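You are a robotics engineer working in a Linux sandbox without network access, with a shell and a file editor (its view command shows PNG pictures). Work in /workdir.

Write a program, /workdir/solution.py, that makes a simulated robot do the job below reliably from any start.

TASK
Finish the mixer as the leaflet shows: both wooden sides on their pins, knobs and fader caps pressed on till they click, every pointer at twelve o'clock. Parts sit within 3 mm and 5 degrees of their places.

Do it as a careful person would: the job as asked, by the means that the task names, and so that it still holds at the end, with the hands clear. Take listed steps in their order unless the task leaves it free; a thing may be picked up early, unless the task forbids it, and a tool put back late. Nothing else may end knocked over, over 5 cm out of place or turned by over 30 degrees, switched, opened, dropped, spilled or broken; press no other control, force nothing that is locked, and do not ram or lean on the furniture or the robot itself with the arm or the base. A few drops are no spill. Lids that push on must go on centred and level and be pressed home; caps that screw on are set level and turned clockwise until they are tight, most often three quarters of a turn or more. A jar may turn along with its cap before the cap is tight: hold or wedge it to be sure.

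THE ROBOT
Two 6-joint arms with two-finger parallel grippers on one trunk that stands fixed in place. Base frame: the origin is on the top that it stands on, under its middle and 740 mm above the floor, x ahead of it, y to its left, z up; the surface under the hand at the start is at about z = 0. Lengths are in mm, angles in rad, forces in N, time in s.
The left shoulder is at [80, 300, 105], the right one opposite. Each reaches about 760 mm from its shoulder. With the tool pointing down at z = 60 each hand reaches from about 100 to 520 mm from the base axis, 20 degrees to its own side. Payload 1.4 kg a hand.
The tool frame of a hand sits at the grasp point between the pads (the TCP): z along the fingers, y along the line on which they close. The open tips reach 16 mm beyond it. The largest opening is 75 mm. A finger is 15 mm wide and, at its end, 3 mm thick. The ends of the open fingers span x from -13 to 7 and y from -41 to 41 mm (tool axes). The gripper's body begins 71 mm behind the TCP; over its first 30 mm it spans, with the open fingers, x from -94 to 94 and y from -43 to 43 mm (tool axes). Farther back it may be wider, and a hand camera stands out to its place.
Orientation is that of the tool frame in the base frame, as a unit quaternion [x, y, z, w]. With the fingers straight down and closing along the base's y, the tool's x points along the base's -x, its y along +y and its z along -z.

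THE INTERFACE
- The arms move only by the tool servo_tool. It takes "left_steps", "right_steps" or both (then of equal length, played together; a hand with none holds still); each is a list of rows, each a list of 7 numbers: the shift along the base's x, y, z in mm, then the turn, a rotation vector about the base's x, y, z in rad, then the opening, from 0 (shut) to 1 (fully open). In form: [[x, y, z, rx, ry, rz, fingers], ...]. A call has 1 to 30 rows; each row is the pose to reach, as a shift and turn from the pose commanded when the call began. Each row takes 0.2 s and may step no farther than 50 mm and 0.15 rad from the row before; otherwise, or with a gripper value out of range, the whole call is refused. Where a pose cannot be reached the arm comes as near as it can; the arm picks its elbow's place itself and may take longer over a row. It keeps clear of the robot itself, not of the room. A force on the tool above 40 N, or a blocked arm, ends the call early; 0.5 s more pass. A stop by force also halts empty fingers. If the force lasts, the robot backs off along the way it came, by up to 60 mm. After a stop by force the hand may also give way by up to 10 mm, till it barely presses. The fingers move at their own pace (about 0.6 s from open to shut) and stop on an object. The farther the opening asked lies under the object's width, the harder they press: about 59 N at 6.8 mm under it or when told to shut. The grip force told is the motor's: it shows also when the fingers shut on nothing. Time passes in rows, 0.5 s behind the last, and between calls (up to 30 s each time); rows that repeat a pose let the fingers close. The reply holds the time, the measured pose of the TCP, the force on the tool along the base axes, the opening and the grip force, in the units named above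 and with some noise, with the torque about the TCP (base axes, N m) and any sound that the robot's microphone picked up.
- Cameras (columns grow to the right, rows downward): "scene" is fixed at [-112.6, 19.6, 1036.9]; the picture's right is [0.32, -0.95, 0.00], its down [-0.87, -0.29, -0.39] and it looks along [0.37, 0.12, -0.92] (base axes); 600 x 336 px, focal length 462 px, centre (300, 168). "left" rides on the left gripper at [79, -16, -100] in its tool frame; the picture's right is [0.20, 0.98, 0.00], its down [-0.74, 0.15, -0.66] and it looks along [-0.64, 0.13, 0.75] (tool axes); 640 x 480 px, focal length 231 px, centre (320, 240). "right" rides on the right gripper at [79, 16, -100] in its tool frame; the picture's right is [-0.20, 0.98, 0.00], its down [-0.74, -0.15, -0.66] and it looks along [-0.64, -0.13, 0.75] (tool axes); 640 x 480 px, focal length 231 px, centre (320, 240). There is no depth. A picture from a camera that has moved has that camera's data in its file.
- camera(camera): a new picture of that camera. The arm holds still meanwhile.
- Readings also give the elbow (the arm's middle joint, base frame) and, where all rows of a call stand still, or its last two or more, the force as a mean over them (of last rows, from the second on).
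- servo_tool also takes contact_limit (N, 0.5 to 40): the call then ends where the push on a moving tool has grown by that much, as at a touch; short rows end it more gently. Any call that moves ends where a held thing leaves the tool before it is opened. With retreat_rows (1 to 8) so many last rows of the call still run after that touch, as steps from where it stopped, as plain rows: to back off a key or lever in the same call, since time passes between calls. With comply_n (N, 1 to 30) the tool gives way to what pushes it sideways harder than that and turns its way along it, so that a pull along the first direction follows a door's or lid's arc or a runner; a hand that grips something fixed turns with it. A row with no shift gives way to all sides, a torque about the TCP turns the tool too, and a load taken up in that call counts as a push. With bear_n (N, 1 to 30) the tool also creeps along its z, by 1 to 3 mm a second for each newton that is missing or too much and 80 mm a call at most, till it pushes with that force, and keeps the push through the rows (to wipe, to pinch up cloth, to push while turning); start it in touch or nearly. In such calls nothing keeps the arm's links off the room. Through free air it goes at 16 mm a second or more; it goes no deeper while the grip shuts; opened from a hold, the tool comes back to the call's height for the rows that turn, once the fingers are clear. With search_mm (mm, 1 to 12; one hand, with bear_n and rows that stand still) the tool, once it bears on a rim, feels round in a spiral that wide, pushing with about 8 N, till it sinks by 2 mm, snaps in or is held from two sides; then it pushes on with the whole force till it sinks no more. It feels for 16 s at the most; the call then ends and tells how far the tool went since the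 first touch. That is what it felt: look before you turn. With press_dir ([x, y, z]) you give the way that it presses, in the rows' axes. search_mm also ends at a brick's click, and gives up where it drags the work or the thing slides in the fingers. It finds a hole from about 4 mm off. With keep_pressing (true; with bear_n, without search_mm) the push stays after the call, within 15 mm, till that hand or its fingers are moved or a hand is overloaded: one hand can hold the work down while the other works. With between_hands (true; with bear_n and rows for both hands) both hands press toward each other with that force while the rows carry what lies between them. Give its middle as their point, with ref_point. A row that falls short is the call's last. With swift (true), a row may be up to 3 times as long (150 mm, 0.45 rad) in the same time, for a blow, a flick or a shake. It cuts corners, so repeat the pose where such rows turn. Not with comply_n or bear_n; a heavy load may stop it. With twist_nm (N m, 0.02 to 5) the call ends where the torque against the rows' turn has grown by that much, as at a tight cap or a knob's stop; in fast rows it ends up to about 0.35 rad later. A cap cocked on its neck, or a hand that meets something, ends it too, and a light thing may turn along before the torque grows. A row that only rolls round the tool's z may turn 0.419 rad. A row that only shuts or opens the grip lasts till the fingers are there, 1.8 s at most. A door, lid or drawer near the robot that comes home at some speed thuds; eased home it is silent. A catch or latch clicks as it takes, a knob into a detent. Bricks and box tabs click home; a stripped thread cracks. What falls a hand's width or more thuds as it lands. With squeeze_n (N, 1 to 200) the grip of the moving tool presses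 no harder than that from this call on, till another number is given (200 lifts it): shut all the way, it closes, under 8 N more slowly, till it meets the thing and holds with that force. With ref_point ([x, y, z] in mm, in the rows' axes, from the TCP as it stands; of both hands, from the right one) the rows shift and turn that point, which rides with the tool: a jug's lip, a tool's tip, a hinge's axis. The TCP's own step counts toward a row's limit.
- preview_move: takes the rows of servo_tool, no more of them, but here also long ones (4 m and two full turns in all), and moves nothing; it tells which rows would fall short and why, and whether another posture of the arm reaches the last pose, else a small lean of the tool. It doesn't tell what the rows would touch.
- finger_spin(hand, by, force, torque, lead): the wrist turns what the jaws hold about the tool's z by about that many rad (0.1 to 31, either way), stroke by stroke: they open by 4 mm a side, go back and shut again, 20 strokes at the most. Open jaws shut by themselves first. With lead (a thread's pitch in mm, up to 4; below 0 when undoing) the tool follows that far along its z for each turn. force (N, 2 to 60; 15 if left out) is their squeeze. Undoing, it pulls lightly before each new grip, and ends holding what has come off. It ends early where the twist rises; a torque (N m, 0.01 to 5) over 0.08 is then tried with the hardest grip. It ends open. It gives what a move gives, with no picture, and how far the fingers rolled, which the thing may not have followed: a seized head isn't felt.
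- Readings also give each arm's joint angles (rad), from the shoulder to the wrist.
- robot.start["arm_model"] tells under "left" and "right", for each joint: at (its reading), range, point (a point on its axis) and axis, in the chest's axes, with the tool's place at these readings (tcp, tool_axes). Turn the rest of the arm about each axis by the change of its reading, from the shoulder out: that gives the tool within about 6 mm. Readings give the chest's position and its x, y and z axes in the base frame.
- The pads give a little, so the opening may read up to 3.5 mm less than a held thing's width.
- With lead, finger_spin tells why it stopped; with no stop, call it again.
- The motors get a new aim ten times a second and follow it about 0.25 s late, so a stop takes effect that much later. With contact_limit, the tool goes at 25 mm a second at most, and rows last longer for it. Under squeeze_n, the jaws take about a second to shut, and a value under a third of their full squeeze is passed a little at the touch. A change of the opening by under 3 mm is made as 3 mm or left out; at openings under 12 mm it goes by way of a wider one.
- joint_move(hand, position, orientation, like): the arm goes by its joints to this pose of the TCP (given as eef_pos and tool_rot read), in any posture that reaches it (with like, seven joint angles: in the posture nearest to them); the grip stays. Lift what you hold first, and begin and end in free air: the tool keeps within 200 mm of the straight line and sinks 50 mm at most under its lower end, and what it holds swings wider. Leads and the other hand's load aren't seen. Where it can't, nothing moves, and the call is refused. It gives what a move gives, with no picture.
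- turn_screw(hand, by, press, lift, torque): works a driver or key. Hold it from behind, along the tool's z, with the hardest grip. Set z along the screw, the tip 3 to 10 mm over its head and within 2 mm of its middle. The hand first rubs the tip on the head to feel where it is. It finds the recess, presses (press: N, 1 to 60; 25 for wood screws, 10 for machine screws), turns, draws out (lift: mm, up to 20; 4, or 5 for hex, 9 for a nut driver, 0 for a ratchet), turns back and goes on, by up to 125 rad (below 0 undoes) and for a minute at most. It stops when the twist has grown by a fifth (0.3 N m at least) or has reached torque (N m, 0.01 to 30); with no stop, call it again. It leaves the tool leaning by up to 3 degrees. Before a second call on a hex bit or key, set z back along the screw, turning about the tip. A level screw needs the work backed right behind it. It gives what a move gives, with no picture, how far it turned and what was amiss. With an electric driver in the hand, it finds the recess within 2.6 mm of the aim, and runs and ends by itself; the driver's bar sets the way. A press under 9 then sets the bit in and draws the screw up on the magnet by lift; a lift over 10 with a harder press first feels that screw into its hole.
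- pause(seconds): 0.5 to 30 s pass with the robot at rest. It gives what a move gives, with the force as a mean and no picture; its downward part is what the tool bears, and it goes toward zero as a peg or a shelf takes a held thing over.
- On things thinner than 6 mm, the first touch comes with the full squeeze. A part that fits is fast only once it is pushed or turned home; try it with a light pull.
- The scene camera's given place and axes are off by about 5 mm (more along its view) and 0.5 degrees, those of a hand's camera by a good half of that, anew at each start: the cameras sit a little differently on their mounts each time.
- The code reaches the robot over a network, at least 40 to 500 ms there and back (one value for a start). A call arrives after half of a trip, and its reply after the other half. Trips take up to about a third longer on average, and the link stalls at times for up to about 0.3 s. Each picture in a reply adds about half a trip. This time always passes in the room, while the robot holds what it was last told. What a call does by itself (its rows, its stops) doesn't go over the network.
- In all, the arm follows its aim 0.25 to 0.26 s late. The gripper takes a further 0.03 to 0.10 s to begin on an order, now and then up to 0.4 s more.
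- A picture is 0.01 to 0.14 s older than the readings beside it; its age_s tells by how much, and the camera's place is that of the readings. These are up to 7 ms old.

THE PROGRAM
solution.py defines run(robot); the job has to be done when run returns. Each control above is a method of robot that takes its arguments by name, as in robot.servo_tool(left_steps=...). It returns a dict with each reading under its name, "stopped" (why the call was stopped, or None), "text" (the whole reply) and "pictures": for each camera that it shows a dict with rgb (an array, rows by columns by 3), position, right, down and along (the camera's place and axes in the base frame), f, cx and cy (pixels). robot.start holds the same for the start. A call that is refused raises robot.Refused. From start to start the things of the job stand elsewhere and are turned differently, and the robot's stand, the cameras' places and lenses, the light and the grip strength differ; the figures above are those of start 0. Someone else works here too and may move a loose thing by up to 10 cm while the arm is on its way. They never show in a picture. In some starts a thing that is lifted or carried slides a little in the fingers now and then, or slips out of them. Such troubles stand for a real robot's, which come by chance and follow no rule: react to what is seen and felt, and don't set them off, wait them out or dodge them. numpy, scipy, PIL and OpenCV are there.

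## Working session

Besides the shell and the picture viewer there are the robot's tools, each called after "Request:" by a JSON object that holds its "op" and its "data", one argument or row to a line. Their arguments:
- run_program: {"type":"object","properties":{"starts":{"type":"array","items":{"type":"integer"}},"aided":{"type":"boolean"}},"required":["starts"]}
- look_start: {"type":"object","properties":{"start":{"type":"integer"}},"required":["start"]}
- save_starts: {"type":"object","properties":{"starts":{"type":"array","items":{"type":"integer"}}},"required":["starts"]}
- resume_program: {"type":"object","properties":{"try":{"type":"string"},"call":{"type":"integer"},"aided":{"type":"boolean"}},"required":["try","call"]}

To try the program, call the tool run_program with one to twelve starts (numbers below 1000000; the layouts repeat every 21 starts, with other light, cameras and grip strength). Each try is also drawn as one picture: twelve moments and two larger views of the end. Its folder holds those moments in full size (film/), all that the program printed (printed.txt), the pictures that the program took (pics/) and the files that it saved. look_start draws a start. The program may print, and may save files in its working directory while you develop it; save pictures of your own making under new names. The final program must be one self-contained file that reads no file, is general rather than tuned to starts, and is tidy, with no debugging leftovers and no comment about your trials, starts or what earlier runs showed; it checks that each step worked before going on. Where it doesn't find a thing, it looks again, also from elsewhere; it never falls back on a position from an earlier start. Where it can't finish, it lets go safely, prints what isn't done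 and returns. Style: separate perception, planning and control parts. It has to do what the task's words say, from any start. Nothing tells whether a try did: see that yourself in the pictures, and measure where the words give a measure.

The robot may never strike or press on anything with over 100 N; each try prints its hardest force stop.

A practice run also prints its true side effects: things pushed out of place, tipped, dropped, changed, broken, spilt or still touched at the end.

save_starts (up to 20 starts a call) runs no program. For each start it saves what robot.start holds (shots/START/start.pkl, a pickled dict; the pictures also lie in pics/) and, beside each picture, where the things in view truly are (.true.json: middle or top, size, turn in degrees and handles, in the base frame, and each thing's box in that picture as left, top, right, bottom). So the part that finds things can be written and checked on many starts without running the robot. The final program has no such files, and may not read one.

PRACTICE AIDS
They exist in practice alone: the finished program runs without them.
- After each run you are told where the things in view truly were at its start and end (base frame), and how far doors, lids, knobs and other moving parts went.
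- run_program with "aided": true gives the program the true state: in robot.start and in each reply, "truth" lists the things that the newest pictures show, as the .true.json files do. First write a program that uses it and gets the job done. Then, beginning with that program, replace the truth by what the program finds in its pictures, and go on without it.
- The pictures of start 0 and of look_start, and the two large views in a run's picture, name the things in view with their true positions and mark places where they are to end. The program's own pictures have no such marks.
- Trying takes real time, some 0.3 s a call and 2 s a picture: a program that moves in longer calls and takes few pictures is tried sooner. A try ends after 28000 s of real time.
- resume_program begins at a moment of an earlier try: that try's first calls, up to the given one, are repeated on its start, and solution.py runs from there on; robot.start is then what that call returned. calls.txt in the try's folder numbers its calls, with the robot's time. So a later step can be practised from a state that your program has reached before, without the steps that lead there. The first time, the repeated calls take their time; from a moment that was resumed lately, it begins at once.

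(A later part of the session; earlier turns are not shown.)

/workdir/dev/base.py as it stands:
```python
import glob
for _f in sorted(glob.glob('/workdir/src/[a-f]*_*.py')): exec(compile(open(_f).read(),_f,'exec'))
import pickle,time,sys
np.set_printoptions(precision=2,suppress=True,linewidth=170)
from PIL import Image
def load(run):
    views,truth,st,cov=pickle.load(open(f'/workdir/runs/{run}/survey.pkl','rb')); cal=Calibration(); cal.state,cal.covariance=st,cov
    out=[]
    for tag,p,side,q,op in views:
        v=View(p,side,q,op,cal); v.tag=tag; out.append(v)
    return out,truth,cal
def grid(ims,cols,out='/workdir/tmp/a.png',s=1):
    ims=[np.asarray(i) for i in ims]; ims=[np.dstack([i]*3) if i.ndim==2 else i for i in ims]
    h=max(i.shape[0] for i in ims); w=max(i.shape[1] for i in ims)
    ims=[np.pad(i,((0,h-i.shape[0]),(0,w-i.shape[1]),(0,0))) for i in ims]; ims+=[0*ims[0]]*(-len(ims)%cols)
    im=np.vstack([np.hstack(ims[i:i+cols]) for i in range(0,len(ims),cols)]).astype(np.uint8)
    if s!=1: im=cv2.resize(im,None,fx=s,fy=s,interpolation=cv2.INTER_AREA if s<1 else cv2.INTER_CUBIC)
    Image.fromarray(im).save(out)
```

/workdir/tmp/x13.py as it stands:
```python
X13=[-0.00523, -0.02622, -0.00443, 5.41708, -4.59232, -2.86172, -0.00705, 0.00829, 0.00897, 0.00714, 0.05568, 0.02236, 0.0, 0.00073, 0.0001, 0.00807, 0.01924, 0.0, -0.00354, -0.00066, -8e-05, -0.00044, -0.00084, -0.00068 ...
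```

```bash
cd /workdir; cat dev/e4.py; ls runs; ls runs/012_start13 runs/012_start13/pics | head -80
```

```text
def run(robot):
    x=X(robot); h='left'; rng=np.random.default_rng(1)
    def Q(): return ik(h,x.pose(h)[0],fk(h,x.q(h))[1])
    def qs(L,**kw): return x.poses(h,[fk(h,q) for q in L],quiet=True,**kw)
    try:
        x.joint(h,np.array([300,250,110.]),tool(20,0)); q0=ik(h,*x.cmd[h])
        for k in range(4): qs([q0]); print('still',((Q()-q0)*1000).round(1))
        d=np.array([6,13,-11,8,9,8])*.001
        for name,amps,rep in (('d1',np.linspace(2,.6,12),1),('d2',np.linspace(1.7,.6,10),2),('d3',np.linspace(1.5,.7,8),3),('d4',np.linspace(1.7,.1,14),2)):
            for k in range(4):
                qt=q0+rng.normal(size=6)*.006; t=x.last['clock']
                qs([qt]+[qt+(-1)**i*a*d for i,a in enumerate(amps) for _ in range(rep)]+[qt])
                print(name,((Q()-qt)*1000).round(1),(x.pose(h)[0]-fk(h,qt)[0]).round(2),round(x.last['clock']-t,1))
        d=abs(d)
        for k in range(6):
            qt=q0+rng.normal(size=6)*.01
            for it in range(3):
                e=qt-Q(); s=np.sign(e)*(abs(e)>.0007)
                qs([qt+s*d*.5,qt+s*d*.8,qt+s*d,qt+s*d]); print('db',it,((Q()-qt)*1000).round(1),(x.pose(h)[0]-fk(h,qt)[0]).round(2))
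        for k in range(4):
            qt=q0+rng.normal(size=6)*.01; pt=fk(h,qt)[0]; x.line(h,*fk(h,qt),quiet=True)
            for it in range(5):
                e=pt-x.pose(h)[0]; x.rel(h,e,quiet=True); print('int',it,(x.pose(h)[0]-pt).round(2))
        p,R=fk(h,q0)
        for dx in (20,-20,-19):
            r=x.call('joint_move',hand=h,position=list(p+[dx,0,0]),orientation=list(Rot.from_matrix(R).as_quat())); print(r['clock'],x.pose(h)[0]-p-[dx,0,0])
        print(r['text'][:200])
        r=x.call('preview_move',left_steps=[[900,0,0,0,0,0,1]]); print(r)
    finally: x.save()
003_start5
004_start0
005_start13
006_start13
007_start0
007_start13
008_start13
009_start13
010_start0
010_start13
011_start0
011_start13
011_start7
012_start13
013_start0
013_start1
013_start16
013_start2
013_start3
013_start4
013_start6
013_start9
014_start0
015_start0
015_start1
runs/012_start13:
calls.txt
film
film.png
log.pkl
pics
printed.txt
solution.py

runs/012_start13/pics:
000_left.json
000_left.png
000_right.json
000_right.png
000_scene.json
000_scene.png
003_left.json
003_left.png
009_left.json
009_left.png
015_left.json
015_left.png
020_left.json
020_left.png
023_left.json
023_left.png
030_left.json
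030_left.png
037_left.json
037_left.png
058_left.json
058_left.png
065_left.json
065_left.png
070_left.json
070_left.png
076_left.json
076_left.png
081_left.json
081_left.png
085_left.json
085_left.png
090_left.json
090_left.png
096_left.json
096_left.png
102_left.json
102_left.png
108_left.json
108_left.png
114_left.json
114_left.png
120_left.json
120_left.png
126_left.json
126_left.png
136_left.json
136_left.png
141_left.json
141_left.png
146_left.json
146_left.png
152_left.json
152_left.png
156_left.json
156_left.png
160_left.json
160_left.png
164_left.json
164_left.png
170_left.json
170_left.png
176_left.json
176_left.png
181_left.json
181_left.png
187_left.json
187_left.png
192_left.json
192_left.png
```

```bash
cd /workdir; cat tmp/d2.py; cat tmp/st1.py; python3 -c "
import pickle
L=pickle.load(open('tmp/layouts.pkl','rb'))
print(type(L)); k=list(L)[0] if isinstance(L,dict) else 0
for t in L[k]: print(t)
"
```

```text
exec(open('/workdir/dev/base.py').read())
L=pickle.load(open('tmp/layouts.pkl','rb'))
for s in map(int,sys.argv[1:]):
    V,T,cal=load(f'013_start{s}'); t0=time.time(); S=[]
    TT={(t['name'],tuple(t['centre'])):t for t in L[s]+T if any(x in t['name'] for x in('knob','cap','side panel'))}; TT=list(TT.values())
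    tint={sd:table_tint([v for v in V if v.side==sd and v.tag=='low']) for sd in {v.side for v in V}}
    for n,v in enumerate(V):
        blind=v.hand_mask()|v.mask([apply(cal.face(),lattice([-105,105],[-95,95],[-3,14]))],3)
        for p in find_parts(v,tint[v.side],STEPS,blind): p.n=n; p.tag=v.tag; S.append(p)
    print('start',s,len(V),round(time.time()-t0,1),'s'); used=set()
    for t in TT:
        m=[p for p in S if p.kind.colour==t['name'].split()[0] and norm(p.pose[:2,3]-t['centre'][:2])<25]; used|=set(map(id,m))
        if not m: print('  MISSED',t['name'],t['centre']); continue
        b=min(m,key=lambda p:p.distance)
        print('  ',t['name'][:12],t['centre'][:2],len(m),''.join(p.tag[0] for p in m),round(max(p.support for p in m),2),round(b.distance),(b.pose[:2,3]-t['centre'][:2]).round(),round(np.degrees(wrap(yaw_of(b.pose)-rad(t['yaw']),b.kind.period))))
    print('  false',[(p.kind.colour,p.pose[:2,3].round().tolist(),round(p.support,2),round(p.distance),p.n) for p in S if id(p) not in used])
exec(open('/workdir/dev/base.py').read())
L=pickle.load(open('tmp/layouts.pkl','rb'))
def fill(view, points, mask, value=1):
    hull=cv2.convexHull(np.clip(view.pixels(points),-3000,3000).astype(np.int32)); cv2.fillConvexPoly(mask,hull,value)
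def hand_mask(view, eye):
    mask=np.zeros(view.rgb.shape[:2],np.uint8); back=invert(eye)
    for s in (1,-1):
        c=finger_corners(view.opening,s)
        for a,b in zip(c,c[1:]): fill(view,apply(back,np.vstack([a,b])),mask)
    fill(view,apply(back,lattice([-70,8],[-46,46],[-68,-101])),mask)
    fill(view,apply(back,lattice([-70,0],[-32,32],[-101,-125])),mask)
    return cv2.dilate(mask,np.ones((9,9),np.uint8))
def stereo(a,b,cal,show=None):
    base=b.pose[:3,3]-a.pose[:3,3]; right=base/norm(base)
    ahead=a.pose[:3,Z]+b.pose[:3,Z]; ahead-=right*(ahead@right); ahead/=norm(ahead)
    axes=np.c_[right,np.cross(ahead,right),ahead]; f=150; size=(520,330)
    K=np.array([[f,0,size[0]/2],[0,f,size[1]/2],[0,0,1]]); ims=[]; oks=[]
    for v in (a,b):
        own=np.array([[v.focal,0,v.centre[0]-.5],[0,v.focal,v.centre[1]-.5],[0,0,1]])
        H=K@axes.T@v.pose[:3,:3]@np.linalg.inv(own)
        g=cv2.GaussianBlur(cv2.cvtColor(v.rgb,cv2.COLOR_RGB2GRAY),(0,0),.8)
        ims.append(cv2.warpPerspective(g,H,size)); oks.append(cv2.erode(cv2.warpPerspective(1-hand_mask(v,cal.eye(v.side)),H,size),np.ones((5,5)))>0)
    sg=cv2.StereoSGBM_create(0,96,5,P1=200,P2=1600,disp12MaxDiff=1,uniquenessRatio=12,speckleWindowSize=150,speckleRange=1)
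    d=sg.compute(*ims)/16
    g=ims[0].astype(np.float32); tex=cv2.blur(abs(cv2.Sobel(np.log(g+15),-1,1,0)),(5,5))/8
    v,u=np.nonzero((d>8)&oks[0]&(tex>.012)); k=oks[1][v,np.clip(u-d[v,u].round().astype(int),0,None)]; u,v=u[k],v[k]
    z=f*norm(base)/d[v,u]; P=a.pose[:3,3]+(np.c_[(u-K[0,2])/f,(v-K[1,2])/f,np.ones(len(u))]*z[:,None])@axes.T
    if show is not None:
        h=np.zeros(d.shape+(3,),np.uint8); h[v,u]=cv2.applyColorMap(np.clip((P[:,2]+30)*255/280,0,255).astype(np.uint8)[:,None],cv2.COLORMAP_TURBO)[:,0,::-1]
        show+= [np.dstack([ims[0]]*3)*np.uint8(1),np.dstack([ims[1]]*3),h]
    return P
if __name__=='__main__':
  tops=[]; show=[]
  for s in (0,1,2,9,3,4,6,16):
    V,T,cal=load(f'013_start{s}'); C=[]; t=time.time()
    for side in (1,-1):
      for tag in ('high',):
        W=[v for v in V if v.side==side and v.tag==tag]
        for a,b in zip(W,W[1:]): C.append(stereo(a,b,cal,show if s==2 else None))
    print(s,time.time()-t)
    im=np.zeros((425,210,3),np.uint8); P=np.vstack(C); P=P[(P[:,2]<250)&(P[:,2]>-30)]; P=P[np.argsort(P[:,2])]
    u=((P[:,0]+60)/4).astype(int); v=((850-P[:,1])/4).astype(int); k=(u>=0)&(u<210)&(v>=0)&(v<425)
    im[v[k],u[k]]=cv2.applyColorMap(np.clip((P[k,2]+30)*255/280,0,255).astype(np.uint8)[:,None],cv2.COLORMAP_TURBO)[:,0,::-1]
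    for t in L[s]:
        if 'knob' in t['name'] or 'cap' in t['name']: cv2.circle(im,(int((t['centre'][0]+60)/4),int((850-t['centre'][1])/4)),3,(255,255,255),1)
    tops.append(im)
  grid(tops,4,s=2); grid(show[3:9]+show[18:27],3,'tmp/b.png',s=.8)
<class 'dict'>
{'name': 'mixer', 'centre': [351.0, 87.0, 31.0], 'size': [245.0, 190.0, 61.0], 'yaw': -89.0, 'tilt': 0, 'foot_top_z': [0.0, 61.0], 'box': [0, 0, 233, 192]}
{'name': 'walnut side panel', 'centre': [294.0, 243.0, 27.0], 'size': [16.0, 190.0, 54.0], 'yaw': -90.0, 'tilt': 0, 'foot_top_z': [0.0, 54.0], 'box': [245, 0, 292, 148]}
{'name': 'walnut side panel', 'centre': [197.0, -29.0, 27.0], 'size': [16.0, 190.0, 54.0], 'yaw': -175.0, 'tilt': 0, 'foot_top_z': [0.0, 54.0]}
{'name': 'red mixer knob', 'centre': [276.0, 321.0, 9.0], 'size': [17.0, 17.0, 18.0], 'yaw': 143.0, 'tilt': 0, 'foot_top_z': [0.0, 18.0]}
{'name': 'red mixer knob', 'centre': [265.0, -239.0, 9.0], 'size': [17.0, 17.0, 18.0], 'yaw': 38.0, 'tilt': 0, 'foot_top_z': [0.0, 18.0]}
{'name': 'red mixer knob', 'centre': [419.0, 375.0, 9.0], 'size': [17.0, 17.0, 18.0], 'yaw': 169.0, 'tilt': 0, 'foot_top_z': [0.0, 18.0], 'box': [384, 178, 405, 201]}
{'name': 'red mixer knob', 'centre': [124.0, -181.0, 9.0], 'size': [17.0, 17.0, 18.0], 'yaw': 9.0, 'tilt': 0, 'foot_top_z': [0.0, 18.0]}
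{'name': 'blue mixer knob', 'centre': [339.0, 361.0, 9.0], 'size': [17.0, 17.0, 18.0], 'yaw': -157.0, 'tilt': 0, 'foot_top_z': [0.0, 18.0], 'box': [407, 84, 437, 114]}
{'name': 'blue mixer knob', 'centre': [462.0, -94.0, 9.0], 'size': [17.0, 17.0, 18.0], 'yaw': -134.0, 'tilt': 0, 'foot_top_z': [0.0, 18.0]}
{'name': 'blue mixer knob', 'centre': [332.0, -238.0, 9.0], 'size': [17.0, 17.0, 18.0], 'yaw': 19.0, 'tilt': 0, 'foot_top_z': [0.0, 18.0]}
{'name': 'blue mixer knob', 'centre': [371.0, 314.0, 9.0], 'size': [17.0, 17.0, 18.0], 'yaw': 164.0, 'tilt': 0, 'foot_top_z': [0.0, 18.0], 'box': [342, 112, 364, 140]}
{'name': 'yellow mixer knob', 'centre': [276.0, -102.0, 9.0], 'size': [23.0, 23.0, 18.0], 'yaw': -39.0, 'tilt': 0, 'foot_top_z': [0.0, 18.0]}
{'name': 'white fader cap', 'centre': [185.0, 433.0, 7.0], 'size': [14.0, 24.0, 14.0], 'yaw': 145.0, 'tilt': 0, 'foot_top_z': [0.0, 14.0]}
{'name': 'white fader cap', 'centre': [392.0, -222.0, 7.0], 'size': [14.0, 24.0, 14.0], 'yaw': 157.0, 'tilt': 0, 'foot_top_z': [0.0, 14.0]}
{'name': 'white fader cap', 'centre': [167.0, 240.0, 7.0], 'size': [14.0, 24.0, 14.0], 'yaw': -101.0, 'tilt': 0, 'foot_top_z': [0.0, 14.0]}
{'name': 'white fader cap', 'centre': [403.0, -101.0, 7.0], 'size': [14.0, 24.0, 14.0], 'yaw': 80.0, 'tilt': 0, 'foot_top_z': [0.0, 14.0]}
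{'name': 'green fader cap', 'centre': [468.0, 273.0, 7.0], 'size': [14.0, 24.0, 14.0], 'yaw': -122.0, 'tilt': 0, 'foot_top_z': [0.0, 14.0], 'box': [277, 196, 301, 221]}
```

View /workdir/start0/pics/000_scene.png

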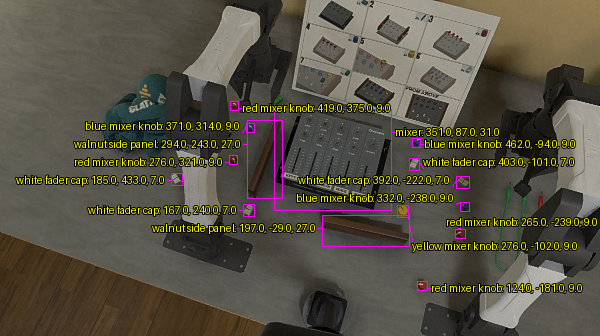

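```bash
cd /workdir; awk '/^def run/,0' runs/012_start13/solution.py | head -120; echo ------; head -c 7000 runs/012_start13/printed.txt
```

```text
def run(robot):
    x=Y(robot); x.setup(); h='left'
    def trials(M,S,tip,offs,hover=6,depth=4,amp=1.3):
        for off in offs:
            print('off',off); E=x.over(h,M,S,tip+hover,j=False)
            d=S[:3,:3]@(np.r_[off,0]-E[:3,3]*[1,1,0]); Z=E[2,3]-tip+depth
            n=int(Z/1.0); x.shake(h,[d+[0,0,-Z*(i+1)/n] for i in range(n)]+[d+[0,0,-Z]]*3,[2.2,1.8]+[amp]*(n-2)+[1.2,.9,.6]); E=x.rep(h,M,S)
            if off is not offs[-1]: x.rel(h,[0,0,Z+6],quiet=True,step=6)
    def press(M,S,n=16):
        for i in range(n):
            r=x.rel(h,[0,0,-3],quiet=True); E=x.rep(h,M,S)
            if r['stopped'] or r[h+'_wrist_force'][2]>22 or r.get('heard'): break
        x.pic(h); x.go(h,x.W(h)); x.rep(h,M,S); x.rel(h,[0,0,0],g=.4,hold=2); x.rel(h,[0,0,40],step=15); x.settle(h); x.look(h)
    try:
        x.go(h,T(tool(-30,5),[340,120,125]),True); x.settle(h); x.look(h)
        M=x.pick(h,PANV,at(326,150,0,-88),T(tool(90),[0,-15,54-8+16]))
        S=x.cal.face()@at(-114,0,0)
        x.over(h,M,S,7); trials(M,S,-20,[(0,0),(-1,1.5),(-.5,0)],hover=26,depth=3)
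        press(M,S)
        M=x.pick(h,CAPV,at(398,211,0,37),T(tool(-90),[0,0,19]),wl=1)
        S=x.cal.face()@at(-42,-55,0,180)
        x.over(h,M,S,18); trials(M,S,11,[(0,0),(1,0),(-1,0),(0,1.5),(0,-1.5),(2,0),(0,3),(0,0)])
        press(M,S)
        M=x.pick(h,knobV(),at(402,292,0,-167),T(tool(90),[0,0,19]))
        S=x.cal.face()@at(-82,68,0,12)
        x.over(h,M,S,18); trials(M,S,13,[(0,0),(1,0),(-1,0),(0,1),(0,-1),(2,0),(-2,0),(0,2),(0,-2),(0,0)])
        press(M,S)
    finally: x.save()
------
l at [340.5 117.8 123.2] lag [ 1.726 -0.178 -3.223] dq [ -0.  18. -10.   5.   7.   2.] F [2.4, -0.8, -0.2] op 75.0  1.8 
 look 130 144 [-0.045 -0.446  0.041 -0.84  -3.352  0.147]
 table [-0.     0.     0.005  0.438 -0.979 -0.   ] 0.30284737050533295
 before [-15.503  -0.439  60.367]
l at [308.5 146.3  63. ] lag [-0.365  0.227 -1.451] dq [ 0.  5.  1. -1. -2. -3.] F [0.4, -0.1, 0.1] op 15.3  16.9 
 held [-0.001 -0.004  0.001 -0.147  0.53   0.   ] 0.1777195930480957 in tool [-16.231  -0.1    60.459]
 look 146 161 [ 0.004  0.473  0.046 -2.542  2.273  0.582]
  part [-1.6  0.2  4.7] [-0.2  0.4  0.2] lagz -2.3 F [0.4, -0.9, -0.3] 15.3 23.8 
  seen [-1.5  0.2  4.7] [-0.1  0.5  0.2]
off (0, 0)
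 look 144 159 [-0.344 -0.237 -0.135 -1.27   0.96  -1.781]
  part [-1.3 -0.1  3.2] [-0.2  0.3 -0. ] lagz -2.8 F [-0.9, 0.2, -0.9] 15.3 27.9 
  seen [-1.5  0.2  3.3] [-0.2  0.3  0. ]
  part [ 2.5 -0.1 -1.4] [ 0.9 -1.4 -0.6] lagz 18.7 F [0.2, 0.1, 12.1] 15.1 34.7 
off (-1, 1.5)
 look 144 159 [0.365 0.529 0.266 1.695 1.732 1.65 ]
  part [-0.6  0.6  3.1] [-0.3  0.4  0. ] lagz -2.8 F [1.8, -3.3, -0.3] 15.1 40.7 
  seen [-0.2  0.3  2.9] [-0.3  0.3 -0. ]
  part [ -0.8   3.1 -19.7] [0.2 0.  0.1] lagz 0.2 F [-1.7, -0.1, -0.1] 15.1 47.3 
off (-0.5, 0)
 look 146 159 [-0.121 -0.328  0.182 -0.264  0.869 -1.895]
  part [-0.6 -0.6  3.5] [-0.3  0.2 -0.2] lagz -2.4 F [0.2, -0.6, -0.5] 15.1 53.2 
  seen [-0.9 -0.4  3.3] [-0.2  0.2 -0.1]
  part [  0.2   1.1 -19.3] [ 0.  -0.1 -0.2] lagz 1.0 F [0.5, -0.8, -0.3] 15.1 60.0 
  part [  0.3   1.  -21.2] [ 0.  -0.1 -0.2] lagz 2.1 F [0.1, -0.3, 0.3] 15.1 61.0 
  part [  0.6   0.9 -23.8] [ 0.1 -0.1 -0.2] lagz 2.5 F [0.2, -0.1, -0.3] 15.1 62.0 
  part [  0.1   0.9 -26.4] [ 0.1  0.  -0.1] lagz 2.9 F [-0.2, 0.2, -0.6] 15.1 63.0 
  part [  0.2   0.6 -29.5] [ 0.1 -0.1 -0.1] lagz 2.8 F [-0.1, 0.1, 0.8] 15.1 64.0 
  part [ -0.    1.4 -31.9] [ 0.2 -0.2 -0.1] lagz 3.4 F [0.4, 0.1, 0.6] 15.1 64.9 
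  part [ -0.   1. -36.] [ 0.1 -0.1 -0.1] lagz 2.3 F [0.0, 0.4, 0.9] 15.1 65.9 
  part [  0.3   1.1 -38.2] [ 0.3 -0.2 -0.1] lagz 3.1 F [-0.9, 1.6, -0.2] 15.1 66.9 
  part [  0.4   1.2 -41.2] [ 0.2 -0.1 -0.1] lagz 3.1 F [0.1, -0.4, 1.0] 15.1 67.9 
  part [  0.6   1.4 -41.4] [ 0.3 -0.2 -0.1] lagz 5.9 F [0.7, 0.9, 3.6] 15.1 68.8 
  part [  0.3   1.1 -42.9] [ 0.3 -0.2 -0.1] lagz 7.4 F [1.5, -1.2, 5.6] 15.1 69.8 
  part [  0.4   1.1 -43. ] [ 0.3 -0.2 -0.1] lagz 10.3 F [1.6, -1.0, 8.2] 15.1 70.8 
  part [  0.4   0.8 -43.2] [ 0.1 -0.2 -0.1] lagz 13.1 F [2.1, -0.3, 10.4] 15.1 71.8 
  part [  0.4   1.2 -43.3] [ 0.3 -0.4 -0.1] lagz 15.9 F [0.2, 0.3, 10.7] 15.1 72.7 
  part [  0.4   1.  -43.2] [ 0.4 -0.5 -0.1] lagz 19.0 F [1.4, -1.2, 13.4] 15.1 73.7 
  part [  0.4   1.1 -43.5] [ 0.4 -0.6 -0.1] lagz 21.8 F [2.3, -1.6, 16.4] 15.1 74.7 
  part [  0.6   0.9 -43.5] [ 0.4 -0.7 -0.2] lagz 24.7 F [2.6, -1.6, 17.5] 15.1 75.7 
l at [250.2  94.6  70.4] lag [0.1 0.5 1.3] dq [ 1. -3. -2.  5. -1.  1.] F [-1.6, 0.6, -0.3] op 15.1  76.8 
  part [  0.1   0.9 -42.3] [ 0.3 -0.7 -0.1] lagz 1.3 F [-1.6, 0.6, -0.3] 15.1 76.8 
l at [250.2  94.6  70.4] lag [0.1 0.5 1.3] dq [ 1. -3. -2.  3.  0.  1.] F [-1.1, 0.2, -0.7] op 30.3  78.2 
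l at [250.5  94.3 104.3] lag [ 0.4  0.2 -4.8] dq [ 1. 14.  5. -6. -1. -1.] F [-1.4, -0.2, -2.0] op 30.3  79.5 
 look 135 149 [-0.251 -0.302 -0.184  1.22  -1.99  -2.029]
 table [-0.     0.     0.004 -0.016  0.298 -0.   ] 0.3418121337890625
 before [-1.508  0.282 18.567]
l at [396.7 209.5  18. ] lag [-1.296  0.524 -0.234] dq [ 1. -3.  5.  1.  0. -2.] F [-0.3, 0.5, 0.3] op 13.3  95.6 
 held [ 0.     0.    -0.002 -0.369 -0.87  -0.   ] 0.32938969135284424 in tool [-2.131  0.362 18.774]
 look 106 119 [-0.524 -0.444 -0.346  1.51  -2.089 -2.367]
  part [ 1.4  0.5 17.1] [ 0.1 -0.2 -0.3] lagz -1.0 F [-0.2, 1.3, -1.4] 13.3 103.8 
  seen [ 1.7  0.2 17.4] [ 0.2 -0.1 -0.2]
off (0, 0)
 look 103 118 [-0.173 -0.119 -0.088 -0.499 -1.631  1.541]
  part [-0.1  0.  15.8] [ 0.1  0.1 -0.1] lagz -1.2 F [-0.1, -0.3, -0.1] 13.3 108.0 
  seen [-0.  -0.1 15.9] [ 0.2  0.1 -0.1]
  part [-0.  -0.5  8.4] [-0.1  0.1 -0.1] lagz 0.3 F [1.2, -1.5, 1.1] 13.3 111.1 
off (1, 0)
 look 104 119 [-0.038 -0.231 -0.035  2.472  0.767  1.884]
  part [ 0.  -0.6 16. ] [ 0.1 -0.1  0.1] lagz -1.1 F [0.8, -0.7, 0.0] 13.3 115.1 
  seen [ 0.2 -0.7 16. ] [ 0. -0. -0.]
  part [ 0.5 -0.3  8. ] [-0.1  0.2  0.1] lagz -0.0 F [1.1, -1.2, 0.1] 13.3 118.2 
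off (-1, 0)
 look 104 119 [ 0.428  0.207 -0.233  0.696 -0.987 -0.552]
  part [ 0.9 -0.8 15.6] [ 0.2 -0.2 -0.2] lagz -1.5 F [-0.4, 0.2, 0.6] 13.3 123.6 
  seen [ 0.8 -0.4 15.8] [ 0.3 -0.2 -0.2]
  part [-2.6 -0.3  9.9] [-0.1  0.2 -0.1] lagz 1.7 F [2.5, -2.4, 2.3] 13.3 126.8 
off (0, 1.5)
 look 107 121 [-0.279 -0.211  0.01   2.952  0.285 -1.757]
  part [ 1.7  0.4 15.5] [ 0.1 -0.5 -0.3] lagz -1.5 F [0.0, 0.9, -0.2] 13.3 132.2 
  seen [ 1.8  0.1 15.5] [ 0.1 -0.3 -0.2]
  part [-2.1  0.9 10.1] [ 0.   0.3 -0. ] lagz 1.7 F [0.8, -1.3, 1.3] 13.3 135.4 
off (0, -1.5)
 look 106 121 [-0.385 -0.319 -0.234 -1.377 -0.706 -1.019]
  part [ 0.5 -1.2 16.7] [0.  0.1 0. ] lagz -0.3 F [-0.4, 0.7, 0.6] 13.3 140.7 
  seen [ 0.8 -1.6 16.9] [0.  0.  0.1]
  part [-0.3 -0.6  6.7] [-0.1 -0.  -0.2] lagz -0.5 F [2.3, -2.4, -0.3] 13.3 144.1 
off (2, 0)
 look 104 120 [ 0.285  0.123 -0.088  0.916 -0.342  1.201]
  part [ 2.2  0.  16.6] [ 0.2 -0.2 -0.2] lagz -0.5 F [-2.0, 2.6, -1.3] 13.3 149.5 
  seen [ 2.1  0.3 16.6] [ 0.2 -0.1 -0.3]
  part [ 0.7 -0.6  7.2] [ 0.1 -0.2 -0. ] lagz -0.3 F [-0.7, 1.1, -0.8] 13.3 152.8 
off (0, 3)
 look 101 116 [ 0.56   0.067 -0.066  0.593  0.299  1.868]
  part [-0.6  0.1 16.7] [ 0.2 -0.1 -0.1] lagz -0.3 F [-0.1, 1.1, -0.1] 13.3 158.2 
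  seen [-0.6  0.6 16.8] [ 0.1 -0.1 -0.2]
  part [1.  1.8 9.9] [-0.2  0.3 -0.1] lagz 2.7 F [1.1, -1.4, 2.4] 13.3 161.6 
off (0, 0)
 look 102 116 [ 0.487  0.19  -0.     1.456  0.348  0.952]
  part [-0.  -0.8 16. ] [ 0.2 -0.  -0.2] lagz -1.0 F [-0.7, 0.5, 0.2] 13.3 166.9 
  seen [-0.2 -0.3 16. ] [ 0.2  0.1 -0.2]
  part [ 0.5 -0.7  7.8] [-0.1  0.2 -0. ] lagz -0.2 F [-0.9, 1.9, -1.8] 13.3 170.3 
  part [-0.1 -0.2  7.5] [-0.1  0.4 -0.1] lagz 2.6 F [0.7, -0.7, 0.1] 13.3 171.3 
  part [-0.5 -0.6  5.7] [-0.2  0.5 -0.1] lagz 3.8 F [1.1, 0.3, 0.4] 13.3 172.3 
  part [-0.3 -0.9  2.7] [-0.2  0.5 -0.1] lagz 3.8 F [-1.3, 0.1, 1.2] 13.3 173.2 
  part [-0.4 -0.7  2.1] [-0.2  0.4 -0.1] lagz 6.2 F [1.0, -1.1, 3.1] 13.3 174.2 
  part [-0.4 -0.6  2. ] [-0.2  0.4 -0.1] lagz 9.1 F [2.1, -1.4, 6.1] 13.3 175.2 
  part [-0.7 -0.5  1.8] [-0.3  0.7 -0.2] lagz 11.9 F [1.6, -0.6, 7.2] 13.3 176.2 
  part [-0.2 -0.6  0.6] [-0.2  0.5 -0.1] lagz 13.7 F [1.7, -1.9, 8.2] 13.3 177.2 {'heard': 'snap'}
l at [215.   18.4  74.1] lag [0.  0.1 0.7] dq [-0. -3.  0.  1.  0.  0.] F [1.8, -0.1, 0.4] op 13.3  178.3 
  part [-0.2 -0.6  1.3] [-0.3  0.6 -0.2] lagz 0.7 F [1.8, -0.1, 0.4] 13.3 178.3 
l at [215.1  18.4  74. ] lag [0.1 0.1 0.6] dq [-0. -3.  0.  1.  0.  0.] F [0.2, 0.2, 0.3] op 30.3  179.7 
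l at [214.3  20.  107.1] lag [-0.7  1.7 -6.3] dq [ 2.  9. 15. -9.  0. -2.] F [0.0, 0.0, -1.9] op 30.3  181.0 
 look 117 137 [
```

```bash
cd /workdir; cat dev/xlib.py | head -150; cat dev/s2.py | head -60
```

```text
for f in ('explore_lib','face','calib','fit'): exec(open(f'/workdir/dev/{f}.py').read())
exec(open('/workdir/tmp/x13.py').read())
def knobV(r=8.5): return np.vstack([ring(r+.1,0),ring(r-.8,17.2),ring(r-1.6,18)])
CAPV=np.vstack([slab(7,12,0),slab(6.5,11.5,13.4),slab(5.9,10.9,14)])
PANV=np.vstack([slab(8,95,0),slab(8,95,52.5),slab(6.5,93.5,54)])
def fit_pose(V,M,c,img,sd,its=(4,4,3,2,2,1.5),keep=None):
    # sd: prior in part frame (rx,ry,rz,x,y,z)
    x=np.zeros(6); sd=np.array(sd,float)
    for reach in its:
        Mx=M@se3(x); P,n=outline(V,Mx,c); uv=proj(c,app(Mx,P))
        k=(uv>5).all(1)&(uv<[635,475]).all(1)
        if keep is not None: k&=keep(uv,P)
        P,n,uv=P[k],n[k],uv[k]; o,g=edges(img,uv,n,reach)
        J=np.stack([((proj(c,app(M@se3(x+1e-4*e),P))-uv)*n).sum(1)/1e-4 for e in np.eye(6)],1)
        w0=np.clip(g/15,0,1)**2; dx=np.zeros(6)
        for i in range(4):
            w=w0/(1+((o-J@dx)/(reach/(1+i)/1.5))**2)/.6**2
            dx=np.linalg.solve(J.T@(J*w[:,None])+np.diag(sd**-2.),J.T@(w*o)-x/sd**2)
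        x+=dx
    return M@se3(x),x,np.median(abs(o))
class Y(X):
    def setup(s):
        s.cal=Cal([281,-14,rad(-84)]); s.cal.x=np.array(X13); s.cal.P*=.02
    def Q(s,h): return ik(h,s.pose(h)[0],fk(h,s.q(h))[1])
    def lag(s,h): return ik(h,*s.cmd[h])-s.Q(h)
    def W(s,h): return s.cal.tool(h,s.Q(h),s.lag(h))
    def cmdpose(s,h,W):
        q=s.cal.solve(h,W)
        if not ok(q,0): print('UNREACH',h,W[:3,3],q)
        return fk(h,q)
    def go(s,h,W,j=False,**kw): return (s.joint if j else s.line)(h,*s.cmdpose(h,W),**kw)
    def fine(s,h,W,n=5,tol=.4):
        for i in range(n):
            A=s.W(h); e=W[:3,3]-A[:3,3]; r=Rot.from_matrix(W[:3,:3]@A[:3,:3].T)
            if np.linalg.norm(e[:2])<tol and abs(e[2])<1 and r.magnitude()<.012: break
            s.line(h,s.cmd[h][0]+e,Rot.from_rotvec(r.as_rotvec()*.6).as_matrix()@s.cmd[h][1],quiet=True)
        print(' fine',i,e,r.as_rotvec()*1000)
    def look(s,h):
        c=s.pic(h); M=inv(s.W(h)@s.cal.eye(h))@s.cal.face()
        B=blobs(c['rgb']); xy=(B-[c['cx'],c['cy']])/c['f']
        M,sc,k=icp(M,xy,cKDTree(xy),c['f'],(3,3,2.5,2,1.5,1,.5,.5))
        r=s.cal.update(h,s.Q(h),s.lag(h),M) if sc>15 else 0
        print(' look',round(sc),k.sum(),r*np.array([1,1,1,1e3,1e3,1e3])); return c,M
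    def pick(s,h,V,P,grip,wl=.35,op=.5):
        # P: part pose in the world; grip: tool pose in part frame
        up=lambda z:T(np.eye(3),[0,0,z]); G=P@grip
        s.go(h,up(125-G[2,3])@G,True,g=op,quiet=True); s.go(h,up(20)@G,quiet=True)
        c=s.pic(h); C=s.W(h)@s.cal.eye(h); M,x,r=fit_pose(V,inv(C)@P,c,feat(c['rgb'],wl),[1e-4,1e-4,.02,3,3,1e-2]); P=C@M; print(' table',x,r)
        G=P@grip; s.go(h,G,step=10,quiet=True); s.fine(h,G)
        s.rel(h,[0,0,0],g=0,hold=2); M0=inv(s.W(h)@s.cal.eye(h))@P
        s.go(h,up(125-G[2,3])@G,quiet=True)
        c=s.pic(h); M,x,r=fit_pose(V,M0,c,feat(c['rgb'],wl),[.003,.003,.02,2,2,1e-2]); print(' held',x,r,'in tool',(s.cal.eye(h)@M)[:3,3])
        return M
    def rep(s,h,M,S):
        E=inv(S)@s.W(h)@s.cal.eye(h)@M; r=s.last
        extra={k:v for k,v in r.items() if not k.startswith(('left_','right_','chest','left j','right j')) and k not in('text','truth','pictures','clock') and v}
        print('  part',E[:3,3].round(1),np.degrees(Rot.from_matrix(E[:3,:3]).as_rotvec()).round(1),'lagz',round(s.pose(h)[0][2]-s.cmd[h][0][2],1),'F',r[h+'_wrist_force'],r[h+'_opening'],r['clock'],extra or '')
        return E
    def over(s,h,M,S,z,off=(0,0),j=True):
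        G=lambda z:S@T(np.eye(3),[*off,z])@inv(s.cal.eye(h)@M)
        if j: s.go(h,G(z+25),True,quiet=True)
        s.go(h,G(z),step=12,quiet=True); s.look(h); s.fine(h,G(z)); s.rep(h,M,S)
def at(x,y,z,yaw=0): return T(Rz(rad(yaw)),[x,y,z])
DB=np.array([7,13,-11,8,9,8])*.001
def shake(s,h,dps,amps,g=None):
    p,R=s.cmd[h]; L=[fk(h,ik(h,p+np.array(dp),R)+(-1)**i*a*DB) for i,(dp,a) in enumerate(zip(dps,amps))]
    return s.poses(h,L+[(p+np.array(dps[-1]),R)],quiet=True,g=g)
Y.shake=shake
def settle(s,h,dp=(0,0,0)): return s.shake(h,[dp]*12,np.linspace(3,.5,12))
Y.settle=settle
Y.lag=lambda s,h: np.zeros(6)
def over(s,h,M,S,z,j=True):
    G=lambda z:S@T(np.eye(3),[0,0,z])@inv(s.cal.eye(h)@M)
    if j: s.go(h,G(z+25),True,quiet=True)
    s.go(h,G(z),step=12,quiet=True,hold=0); s.settle(h); c,F=s.look(h); s.rep(h,M,S)
    E=inv(inv(s.cal.face())@S)@inv(F)@M; print('  seen',E[:3,3].round(1),np.degrees(Rot.from_matrix(E[:3,:3]).as_rotvec()).round(1)); return E
Y.over=over
def pick(s,h,V,P,grip,wl=.35,op=.5):
    up=lambda z:T(np.eye(3),[0,0,z]); G=P@grip
    s.go(h,up(130-G[2,3])@G,True,g=op,quiet=True); s.go(h,up(22)@G,quiet=True,hold=0); s.settle(h)
    c=s.pic(h); C=s.W(h)@s.cal.eye(h); M,x,r=fit_pose(V,inv(C)@P,c,feat(c['rgb'],wl),[1e-4,1e-4,.02,3,3,1e-2]); P=C@M; print(' table',x,r)
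    G=P@grip; s.go(h,G,step=10,quiet=True,hold=0); s.settle(h); M0=inv(s.W(h)@s.cal.eye(h))@P; print(' before',(s.cal.eye(h)@M0)[:3,3])
    s.rel(h,[0,0,0],g=0,hold=2); M0=inv(s.W(h)@s.cal.eye(h))@P
    s.go(h,up(130-G[2,3])@G,quiet=True)
    c=s.pic(h); M,x,r=fit_pose(V,M0,c,feat(c['rgb'],wl),[.003,.003,.02,2,2,1e-2]); print(' held',x,r,'in tool',(s.cal.eye(h)@M)[:3,3])
    return M
Y.pick=pick

import pickle,time
np.set_printoptions(precision=2,suppress=True,linewidth=150)
def run(robot):
    cal=Calibration(); arms=[Arm(robot,n,cal) for n in SIDES]
    ring_q=lambda sw,r,z,p: inverse(turn(Z,sw)@shift(r,0,z-105)@tool_attitude(0,p))
    park=lambda a: ring_q(a.side*1.2,220,230,rad(25))
    for a in arms: a.move([ring_q(a.q[0],290,300,rad(30)),park(a)],grip=0)
    a=arms[0]; a.move(ring_q(0,260,150,0),grip=40)
    def prev(q):
        P=forward(q); row=np.r_[P[:3,3]-a.aim[:3,3],Rotation.from_matrix(P[:3,:3]@a.aim[:3,:3].T).as_rotvec(),40/75]
        try: r=robot.preview_move(left_steps=[row.tolist()])
        except robot.Refused as e: return {'text':'REF '+str(e)}
        return r
    out=[]; rng=np.random.default_rng(int(abs(robot.start['left_eef_pos'][0]*10)))
    while len(out)<500:
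        mode=rng.random()
        if mode<.6: sw=rng.uniform(-1.9,1.9); r=rng.uniform(70,240)
        else: sw=rng.uniform(-1.9,-1.0); r=rng.uniform(150,520)
        z=rng.choice([19,19,62,rng.uniform(19,200)])
        q=inverse(turn(Z,sw)@shift(r,0,z-105)@tool_attitude(rng.uniform(-2.6,2.6),rad(rng.choice([0,0,rng.uniform(-25,35)]))))
        if joint_margin(q)<.03: continue
        out.append((q,prev(q)['text']))
    pickle.dump((out,arms[1].q),open('prev.pkl','wb'))
```

View /workdir/runs/012_start13/pics/136_left.png

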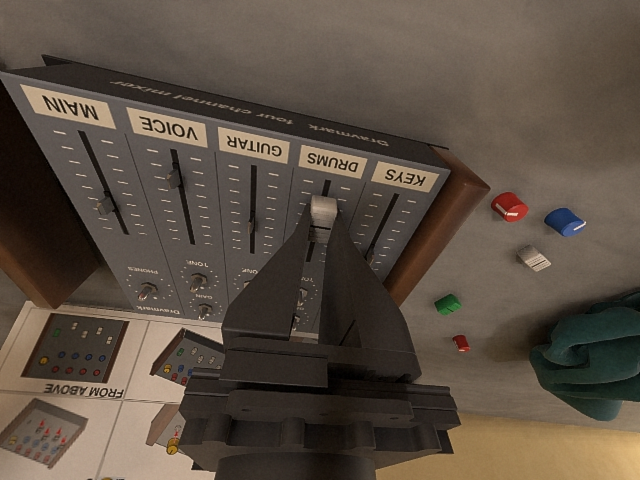

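View /workdir/runs/012_start13/pics/023_left.png

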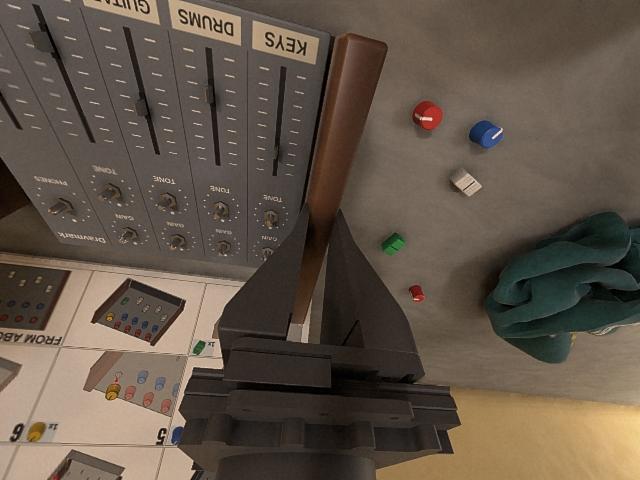

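```bash
cd /workdir; python3 - <<'E'
import pickle,numpy as np
L=pickle.load(open('tmp/layouts.pkl','rb'))
names={}
for s in L:
    for t in L[s]:
        names.setdefault(t['name'],[]).append((s,t['centre'],t['size'],t['yaw']))
for n,v in names.items():
    print(n,len(v),v[0])
    if not any(x in n for x in('knob','cap','side panel')):
        for x in v: print('    ',x)
E
```

```text
Traceback (most recent call last):
  File "<stdin>", line 6, in <module>
KeyError: 'size'
```

```bash
cd /workdir; python3 - <<'E'
import pickle,numpy as np
L=pickle.load(open('tmp/layouts.pkl','rb'))
names={}
for s in L:
    for t in L[s]:
        names.setdefault(t['name'],[]).append((s,t['centre'],t.get('size'),t.get('yaw')))
for n,v in names.items():
    print(n,len(v),v[0])
    if not any(x in n for x in('knob','cap','side panel')):
        for x in v[:21]: print('    ',x)
print({s:len([t for t in L[s] if any(x in t['name'] for x in('knob','cap','side panel'))]) for s in L})
E
```

```text
mixer 21 (0, [351.0, 87.0, 31.0], [245.0, 190.0, 61.0], -89.0)
     (0, [351.0, 87.0, 31.0], [245.0, 190.0, 61.0], -89.0)
     (1, [327.0, 20.0, 31.0], [245.0, 190.0, 61.0], -90.0)
     (2, [321.0, -134.0, 31.0], [245.0, 190.0, 61.0], -89.0)
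     (3, [256.0, 265.0, 31.0], [245.0, 190.0, 61.0], -93.0)
     (4, [279.0, 365.0, 31.0], [245.0, 190.0, 61.0], -1.0)
     (5, [317.0, -17.0, 31.0], [245.0, 190.0, 61.0], 175.0)
     (6, [288.0, -211.0, 31.0], [245.0, 190.0, 61.0], 176.0)
     (7, [276.0, -11.0, 31.0], [245.0, 190.0, 61.0], -93.0)
     (8, [341.0, -28.0, 31.0], [245.0, 190.0, 61.0], -94.0)
     (9, [322.0, -409.0, 31.0], [245.0, 190.0, 61.0], -89.0)
     (10, [320.0, -6.0, 31.0], [245.0, 190.0, 61.0], -92.0)
     (11, [353.0, -126.0, 31.0], [245.0, 190.0, 61.0], -89.0)
     (12, [326.0, -124.0, 31.0], [245.0, 190.0, 61.0], -86.0)
     (13, [281.0, -14.0, 31.0], [245.0, 190.0, 61.0], -84.0)
     (14, [304.0, 61.0, 31.0], [245.0, 190.0, 61.0], 2.0)
     (15, [317.0, -157.0, 31.0], [245.0, 190.0, 61.0], -86.0)
     (16, [261.0, 96.0, 31.0], [245.0, 190.0, 61.0], 96.0)
     (17, [351.0, 17.0, 31.0], [245.0, 190.0, 61.0], -91.0)
     (18, [323.0, -22.0, 31.0], [245.0, 190.0, 61.0], -89.0)
     (19, [348.0, -128.0, 31.0], [245.0, 190.0, 61.0], -85.0)
     (20, [206.0, -20.0, 31.0], [245.0, 190.0, 61.0], 2.0)
walnut side panel 42 (0, [294.0, 243.0, 27.0], [16.0, 190.0, 54.0], -90.0)
red mixer knob 82 (0, [276.0, 321.0, 9.0], [17.0, 17.0, 18.0], 143.0)
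blue mixer knob 80 (0, [339.0, 361.0, 9.0], [17.0, 17.0, 18.0], -157.0)
yellow mixer knob 19 (0, [276.0, -102.0, 9.0], [23.0, 23.0, 18.0], -39.0)
white fader cap 83 (0, [185.0, 433.0, 7.0], [14.0, 24.0, 14.0], 145.0)
green fader cap 17 (0, [468.0, 273.0, 7.0], [14.0, 24.0, 14.0], -122.0)
modular synthesiser 1 (4, [419.0, -370.0, 72.0], [390.0, 121.0, 144.0], -90.0)
     (4, [419.0, -370.0, 72.0], [390.0, 121.0, 144.0], -90.0)
band t-shirt 3 (9, [317.0, 63.0, 30.0], None, None)
     (9, [317.0, 63.0, 30.0], None, None)
     (12, [317.0, 363.0, 30.0], None, None)
     (19, [317.0, 363.0, 30.0], None, None)
mixer leaflet 1 (9, [610.0, -498.0, 133.0], [420.0, 193.0, 265.0], -95.0)
     (9, [610.0, -498.0, 133.0], [420.0, 193.0, 265.0], -95.0)
green patch plug 1 (14, [405.0, -331.0, 5.0], [10.0, 10.0, 48.0], 90.0)
     (14, [405.0, -331.0, 5.0], [10.0, 10.0, 48.0], 90.0)
{0: 16, 1: 16, 2: 15, 3: 15, 4: 16, 5: 16, 6: 16, 7: 16, 8: 15, 9: 14, 10: 16, 11: 15, 12: 15, 13: 15, 14: 15, 15: 16, 16: 16, 17: 15, 18: 16, 19: 14, 20: 15}
```

```bash
cd /workdir; cat tmp/q2.py; grep -n "knob" -A0 runs/012_start13/printed.txt | head -3; tail -32 runs/012_start13/printed.txt
```

```text
exec(open('/workdir/dev/base.py').read())
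import collections,re
D=[]
for s in (0,1): o,qr=pickle.load(open(f'/workdir/runs/015_start{s}/prev.pkl','rb')); D+=o
kind=lambda t: 'ok' if t.startswith('every') else (re.search(r'row 1: ([^;]*)',t).group(1) if 'row 1:' in t else t[:40])+(' |END' if 'no clear posture' in t else ' |path')
print(collections.Counter(kind(t) for q,t in D))
Q=np.array([q for q,t in D]); K=np.array([kind(t) for q,t in D])
T=arm_base(1)@forward(Q); H=apply(T,hand_points(40,1)); W=apply(arm_base(1),wrist_points(Q))
P=np.concatenate([H,W],1)
d=norm(P[...,:2]-[60,300]).min(1); d2=norm(P[...,:2]-[60,-300]).min(1); d3=norm(P[...,:2]-[-20,0]).min(1)
for lo in range(0,140,10):
    m=(d>=lo)&(d<lo+10)&(d2>150)&(d3>100); print(lo,dict(collections.Counter(K[m])))
print()
for lo in range(0,200,20):
    m=(d2>=lo)&(d2<lo+20)&(d>100); print(lo,dict(collections.Counter(K[m])))
print()
for lo in range(0,200,20):
    m=(d3>=lo)&(d3<lo+20)&(d>100)&(d2>150); print(lo,dict(collections.Counter(K[m])))
ok=np.array([not k.endswith('END') for k in K]); bad=K=="the arm would meet the robot's body |END"
ims=[]
for z0,z1 in ((0,40),(40,80),(80,120),(120,170),(170,230),(230,330)):
    im=np.full((450,300,3),255,np.uint8)
    for m,col in ((bad,(255,160,160)),(ok,(0,0,160))):
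        p=P[m].reshape(-1,3); p=p[(p[:,2]>z0)&(p[:,2]<=z1)]
        u=((p[:,0]+200)/2).astype(int); v=((520-p[:,1])/2).astype(int); k=(u>=0)&(u<300)&(v>=0)&(v<450); im[v[k],u[k]]=col
    for c in ((60,300),(60,-300),(-20,0)): cv2.circle(im,(int((c[0]+200)/2),int((520-c[1])/2)),25,(0,200,0),1)
    cv2.putText(im,f'{z0}-{z1}',(5,15),0,.5,(0,0,0)); ims.append(im)
Image.fromarray(np.vstack([np.hstack(ims[:3]),np.hstack(ims[3:])])).resize((1350,1350)).save('tmp/a.png')
def boxd(p,c,h): return norm(np.maximum(abs(p-c)-h,0))
def body(P,t):
    out=[]
    for s in (1,-1):
        p=P-[60,300*s,0]
        out.append(boxd(p,[0,0,0],[36,100,t[0]]).min(1)-t[1])
        out.append(np.hypot(np.maximum(norm(p[...,:2])-t[2],0),np.maximum(p[...,2]-t[3],0)).min(1)-t[4])
    out.append(norm(P[...,:2]-[t[5],0]).min(1)-t[6])
    return np.min(out,0)
def loss(t):
    m=body(P,t); return (np.clip(m[bad]+3,0,20)).sum()*4+np.clip(-m[ok],0,30).sum()
from scipy.optimize import minimize
r=minimize(loss,[20,25,40,130,30,-20,45],method='Nelder-Mead',options=dict(maxfev=400)); t=r.x; m=body(P,t)
print('FIT',t,r.fun,(m[bad]>0).sum(),np.sort(m[bad])[-10:],(m[ok]<0).sum(),ok.sum(),np.sort(m[ok])[:10])
for t in ([20,25,40,130,30,-20,50],[20,30,40,140,35,-20,55]):
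    m=body(P,t); print('FIT',t,(m[bad]>0).sum(),np.sort(m[bad])[-10:],(m[ok]<0).sum(),ok.sum())
    for q in ([0.66,-1.02,2.47,1.02,-0.61,-0.62],[1.19,-0.95,2.46,1.,-0.64,-0.68],[-0.62,-1.21,2.4,1.09,-0.13,-0.11],[-1.64,0.69,0.77,1.26,0.79,1.01],[0.19,-0.85,2.22,1.19,-0.69,-0.76]):
        q=np.array([q]); print('FIT',body(np.concatenate([apply(arm_base(1)@forward(q),hand_points(40,1)),apply(arm_base(1),wrist_points(q))],1),t))
 look 84 89 [-0.195 -0.546 -0.114 -2.157 -0.779 -0.773]
  part [-1.7 -0.9 17.5] [-0.3  0.3 -0.1] lagz -1.5 F [-0.5, 1.0, -0.9] 16.0 261.8 
  seen [-2.1 -0.5 17.6] [-0.3  0.4 -0. ]
  part [-0.  -0.2 10.7] [-0.2 -0.1  0. ] lagz 0.3 F [1.6, -0.2, 0.0] 16.0 265.0 
off (0, 2)
 look 85 90 [-0.255 -0.43  -0.037  0.288  1.527 -0.467]
  part [-0.8 -0.7 17.4] [-0.4  0.3  0. ] lagz -1.7 F [-1.6, 1.5, -0.9] 16.0 270.3 
  seen [-1.1 -0.3 17.4] [-0.3  0.3  0. ]
  part [ 0.8  2.  12.6] [-0.1 -0.2 -0.2] lagz 1.9 F [-1.1, -0.8, 1.2] 16.0 273.5 
off (0, -2)
 look 85 89 [ 0.394  0.624 -0.184 -0.931  0.664  2.616]
  part [-1.   0.3 17.7] [-0.2  0.2  0.1] lagz -1.3 F [-2.9, 1.3, -1.1] 16.0 278.9 
  seen [-0.6 -0.2 17.9] [-0.1  0.2 -0.1]
  part [ 0.7 -0.6 10.6] [ 0.1 -0.2  0.1] lagz 0.5 F [2.0, -0.4, 0.2] 16.0 282.0 
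off (0, 0)
 look 85 89 [-0.374 -0.811  0.011 -1.304 -2.47  -2.416]
  part [ 0.4 -0.4 18.4] [ 0.  -0.1 -0.2] lagz -0.5 F [2.6, -1.8, 0.1] 16.0 287.4 
  seen [-0.2  0.2 18.5] [-0.1  0.  -0.1]
  part [-0.5  0.6  9.1] [-0.3 -0.1  0.1] lagz -0.4 F [-2.8, 1.1, -1.3] 16.0 290.8 
  part [ 0.6 -0.1  9.2] [-0.1 -0.1  0. ] lagz 2.7 F [3.2, -1.9, 1.1] 16.0 291.7 
  part [0.4 0.2 6.8] [-0.1 -0.1  0. ] lagz 3.3 F [0.7, 0.1, 1.4] 16.0 292.7 
  part [-0.   0.2  3.9] [-0.1 -0.1 -0. ] lagz 3.4 F [1.1, -1.7, 0.9] 16.0 293.7 
  part [0.2 0.6 2.6] [-0.1 -0.2  0.1] lagz 5.1 F [1.5, -1.4, 4.5] 16.0 294.7 
  part [0.3 0.5 2.5] [-0.1 -0.2  0. ] lagz 8.0 F [2.7, -2.1, 4.6] 16.0 295.6 
  part [0.4 0.4 2.3] [-0.1 -0.4  0. ] lagz 10.8 F [2.9, -1.8, 7.0] 16.0 296.6 
  part [0.7 0.3 2.1] [ 0.1 -0.7  0. ] lagz 13.6 F [2.8, 0.2, 7.9] 16.0 297.6 
  part [0.3 0.2 1. ] [ 0.  -0.5  0. ] lagz 15.5 F [2.3, -0.7, 8.8] 16.0 298.6 {'heard': 'snap'}
l at [337.6  72.3  72. ] lag [0.1 0.5 0.6] dq [ 0. -3.  1. -0. -1. -1.] F [-0.2, 0.4, 0.0] op 16.0  299.7 
  part [-0.1  0.4  1.6] [ 0.  -0.6 -0.1] lagz 0.6 F [-0.2, 0.4, 0.0] 16.0 299.7 
l at [337.6  72.2  72. ] lag [0.1 0.4 0.6] dq [ 0. -3.  1. -0. -1.  1.] F [0.0, -0.5, 0.1] op 29.9  301.1 
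l at [336.6  73.4 106.2] lag [-0.9  1.6 -5.2] dq [ 4.  7. 14. -7. -1. -1.] F [-2.2, 0.9, -2.0] op 29.9  302.4 
 look 92 96 [-0.088  0.221 -0.01  -0.045 -0.163  0.529]
```

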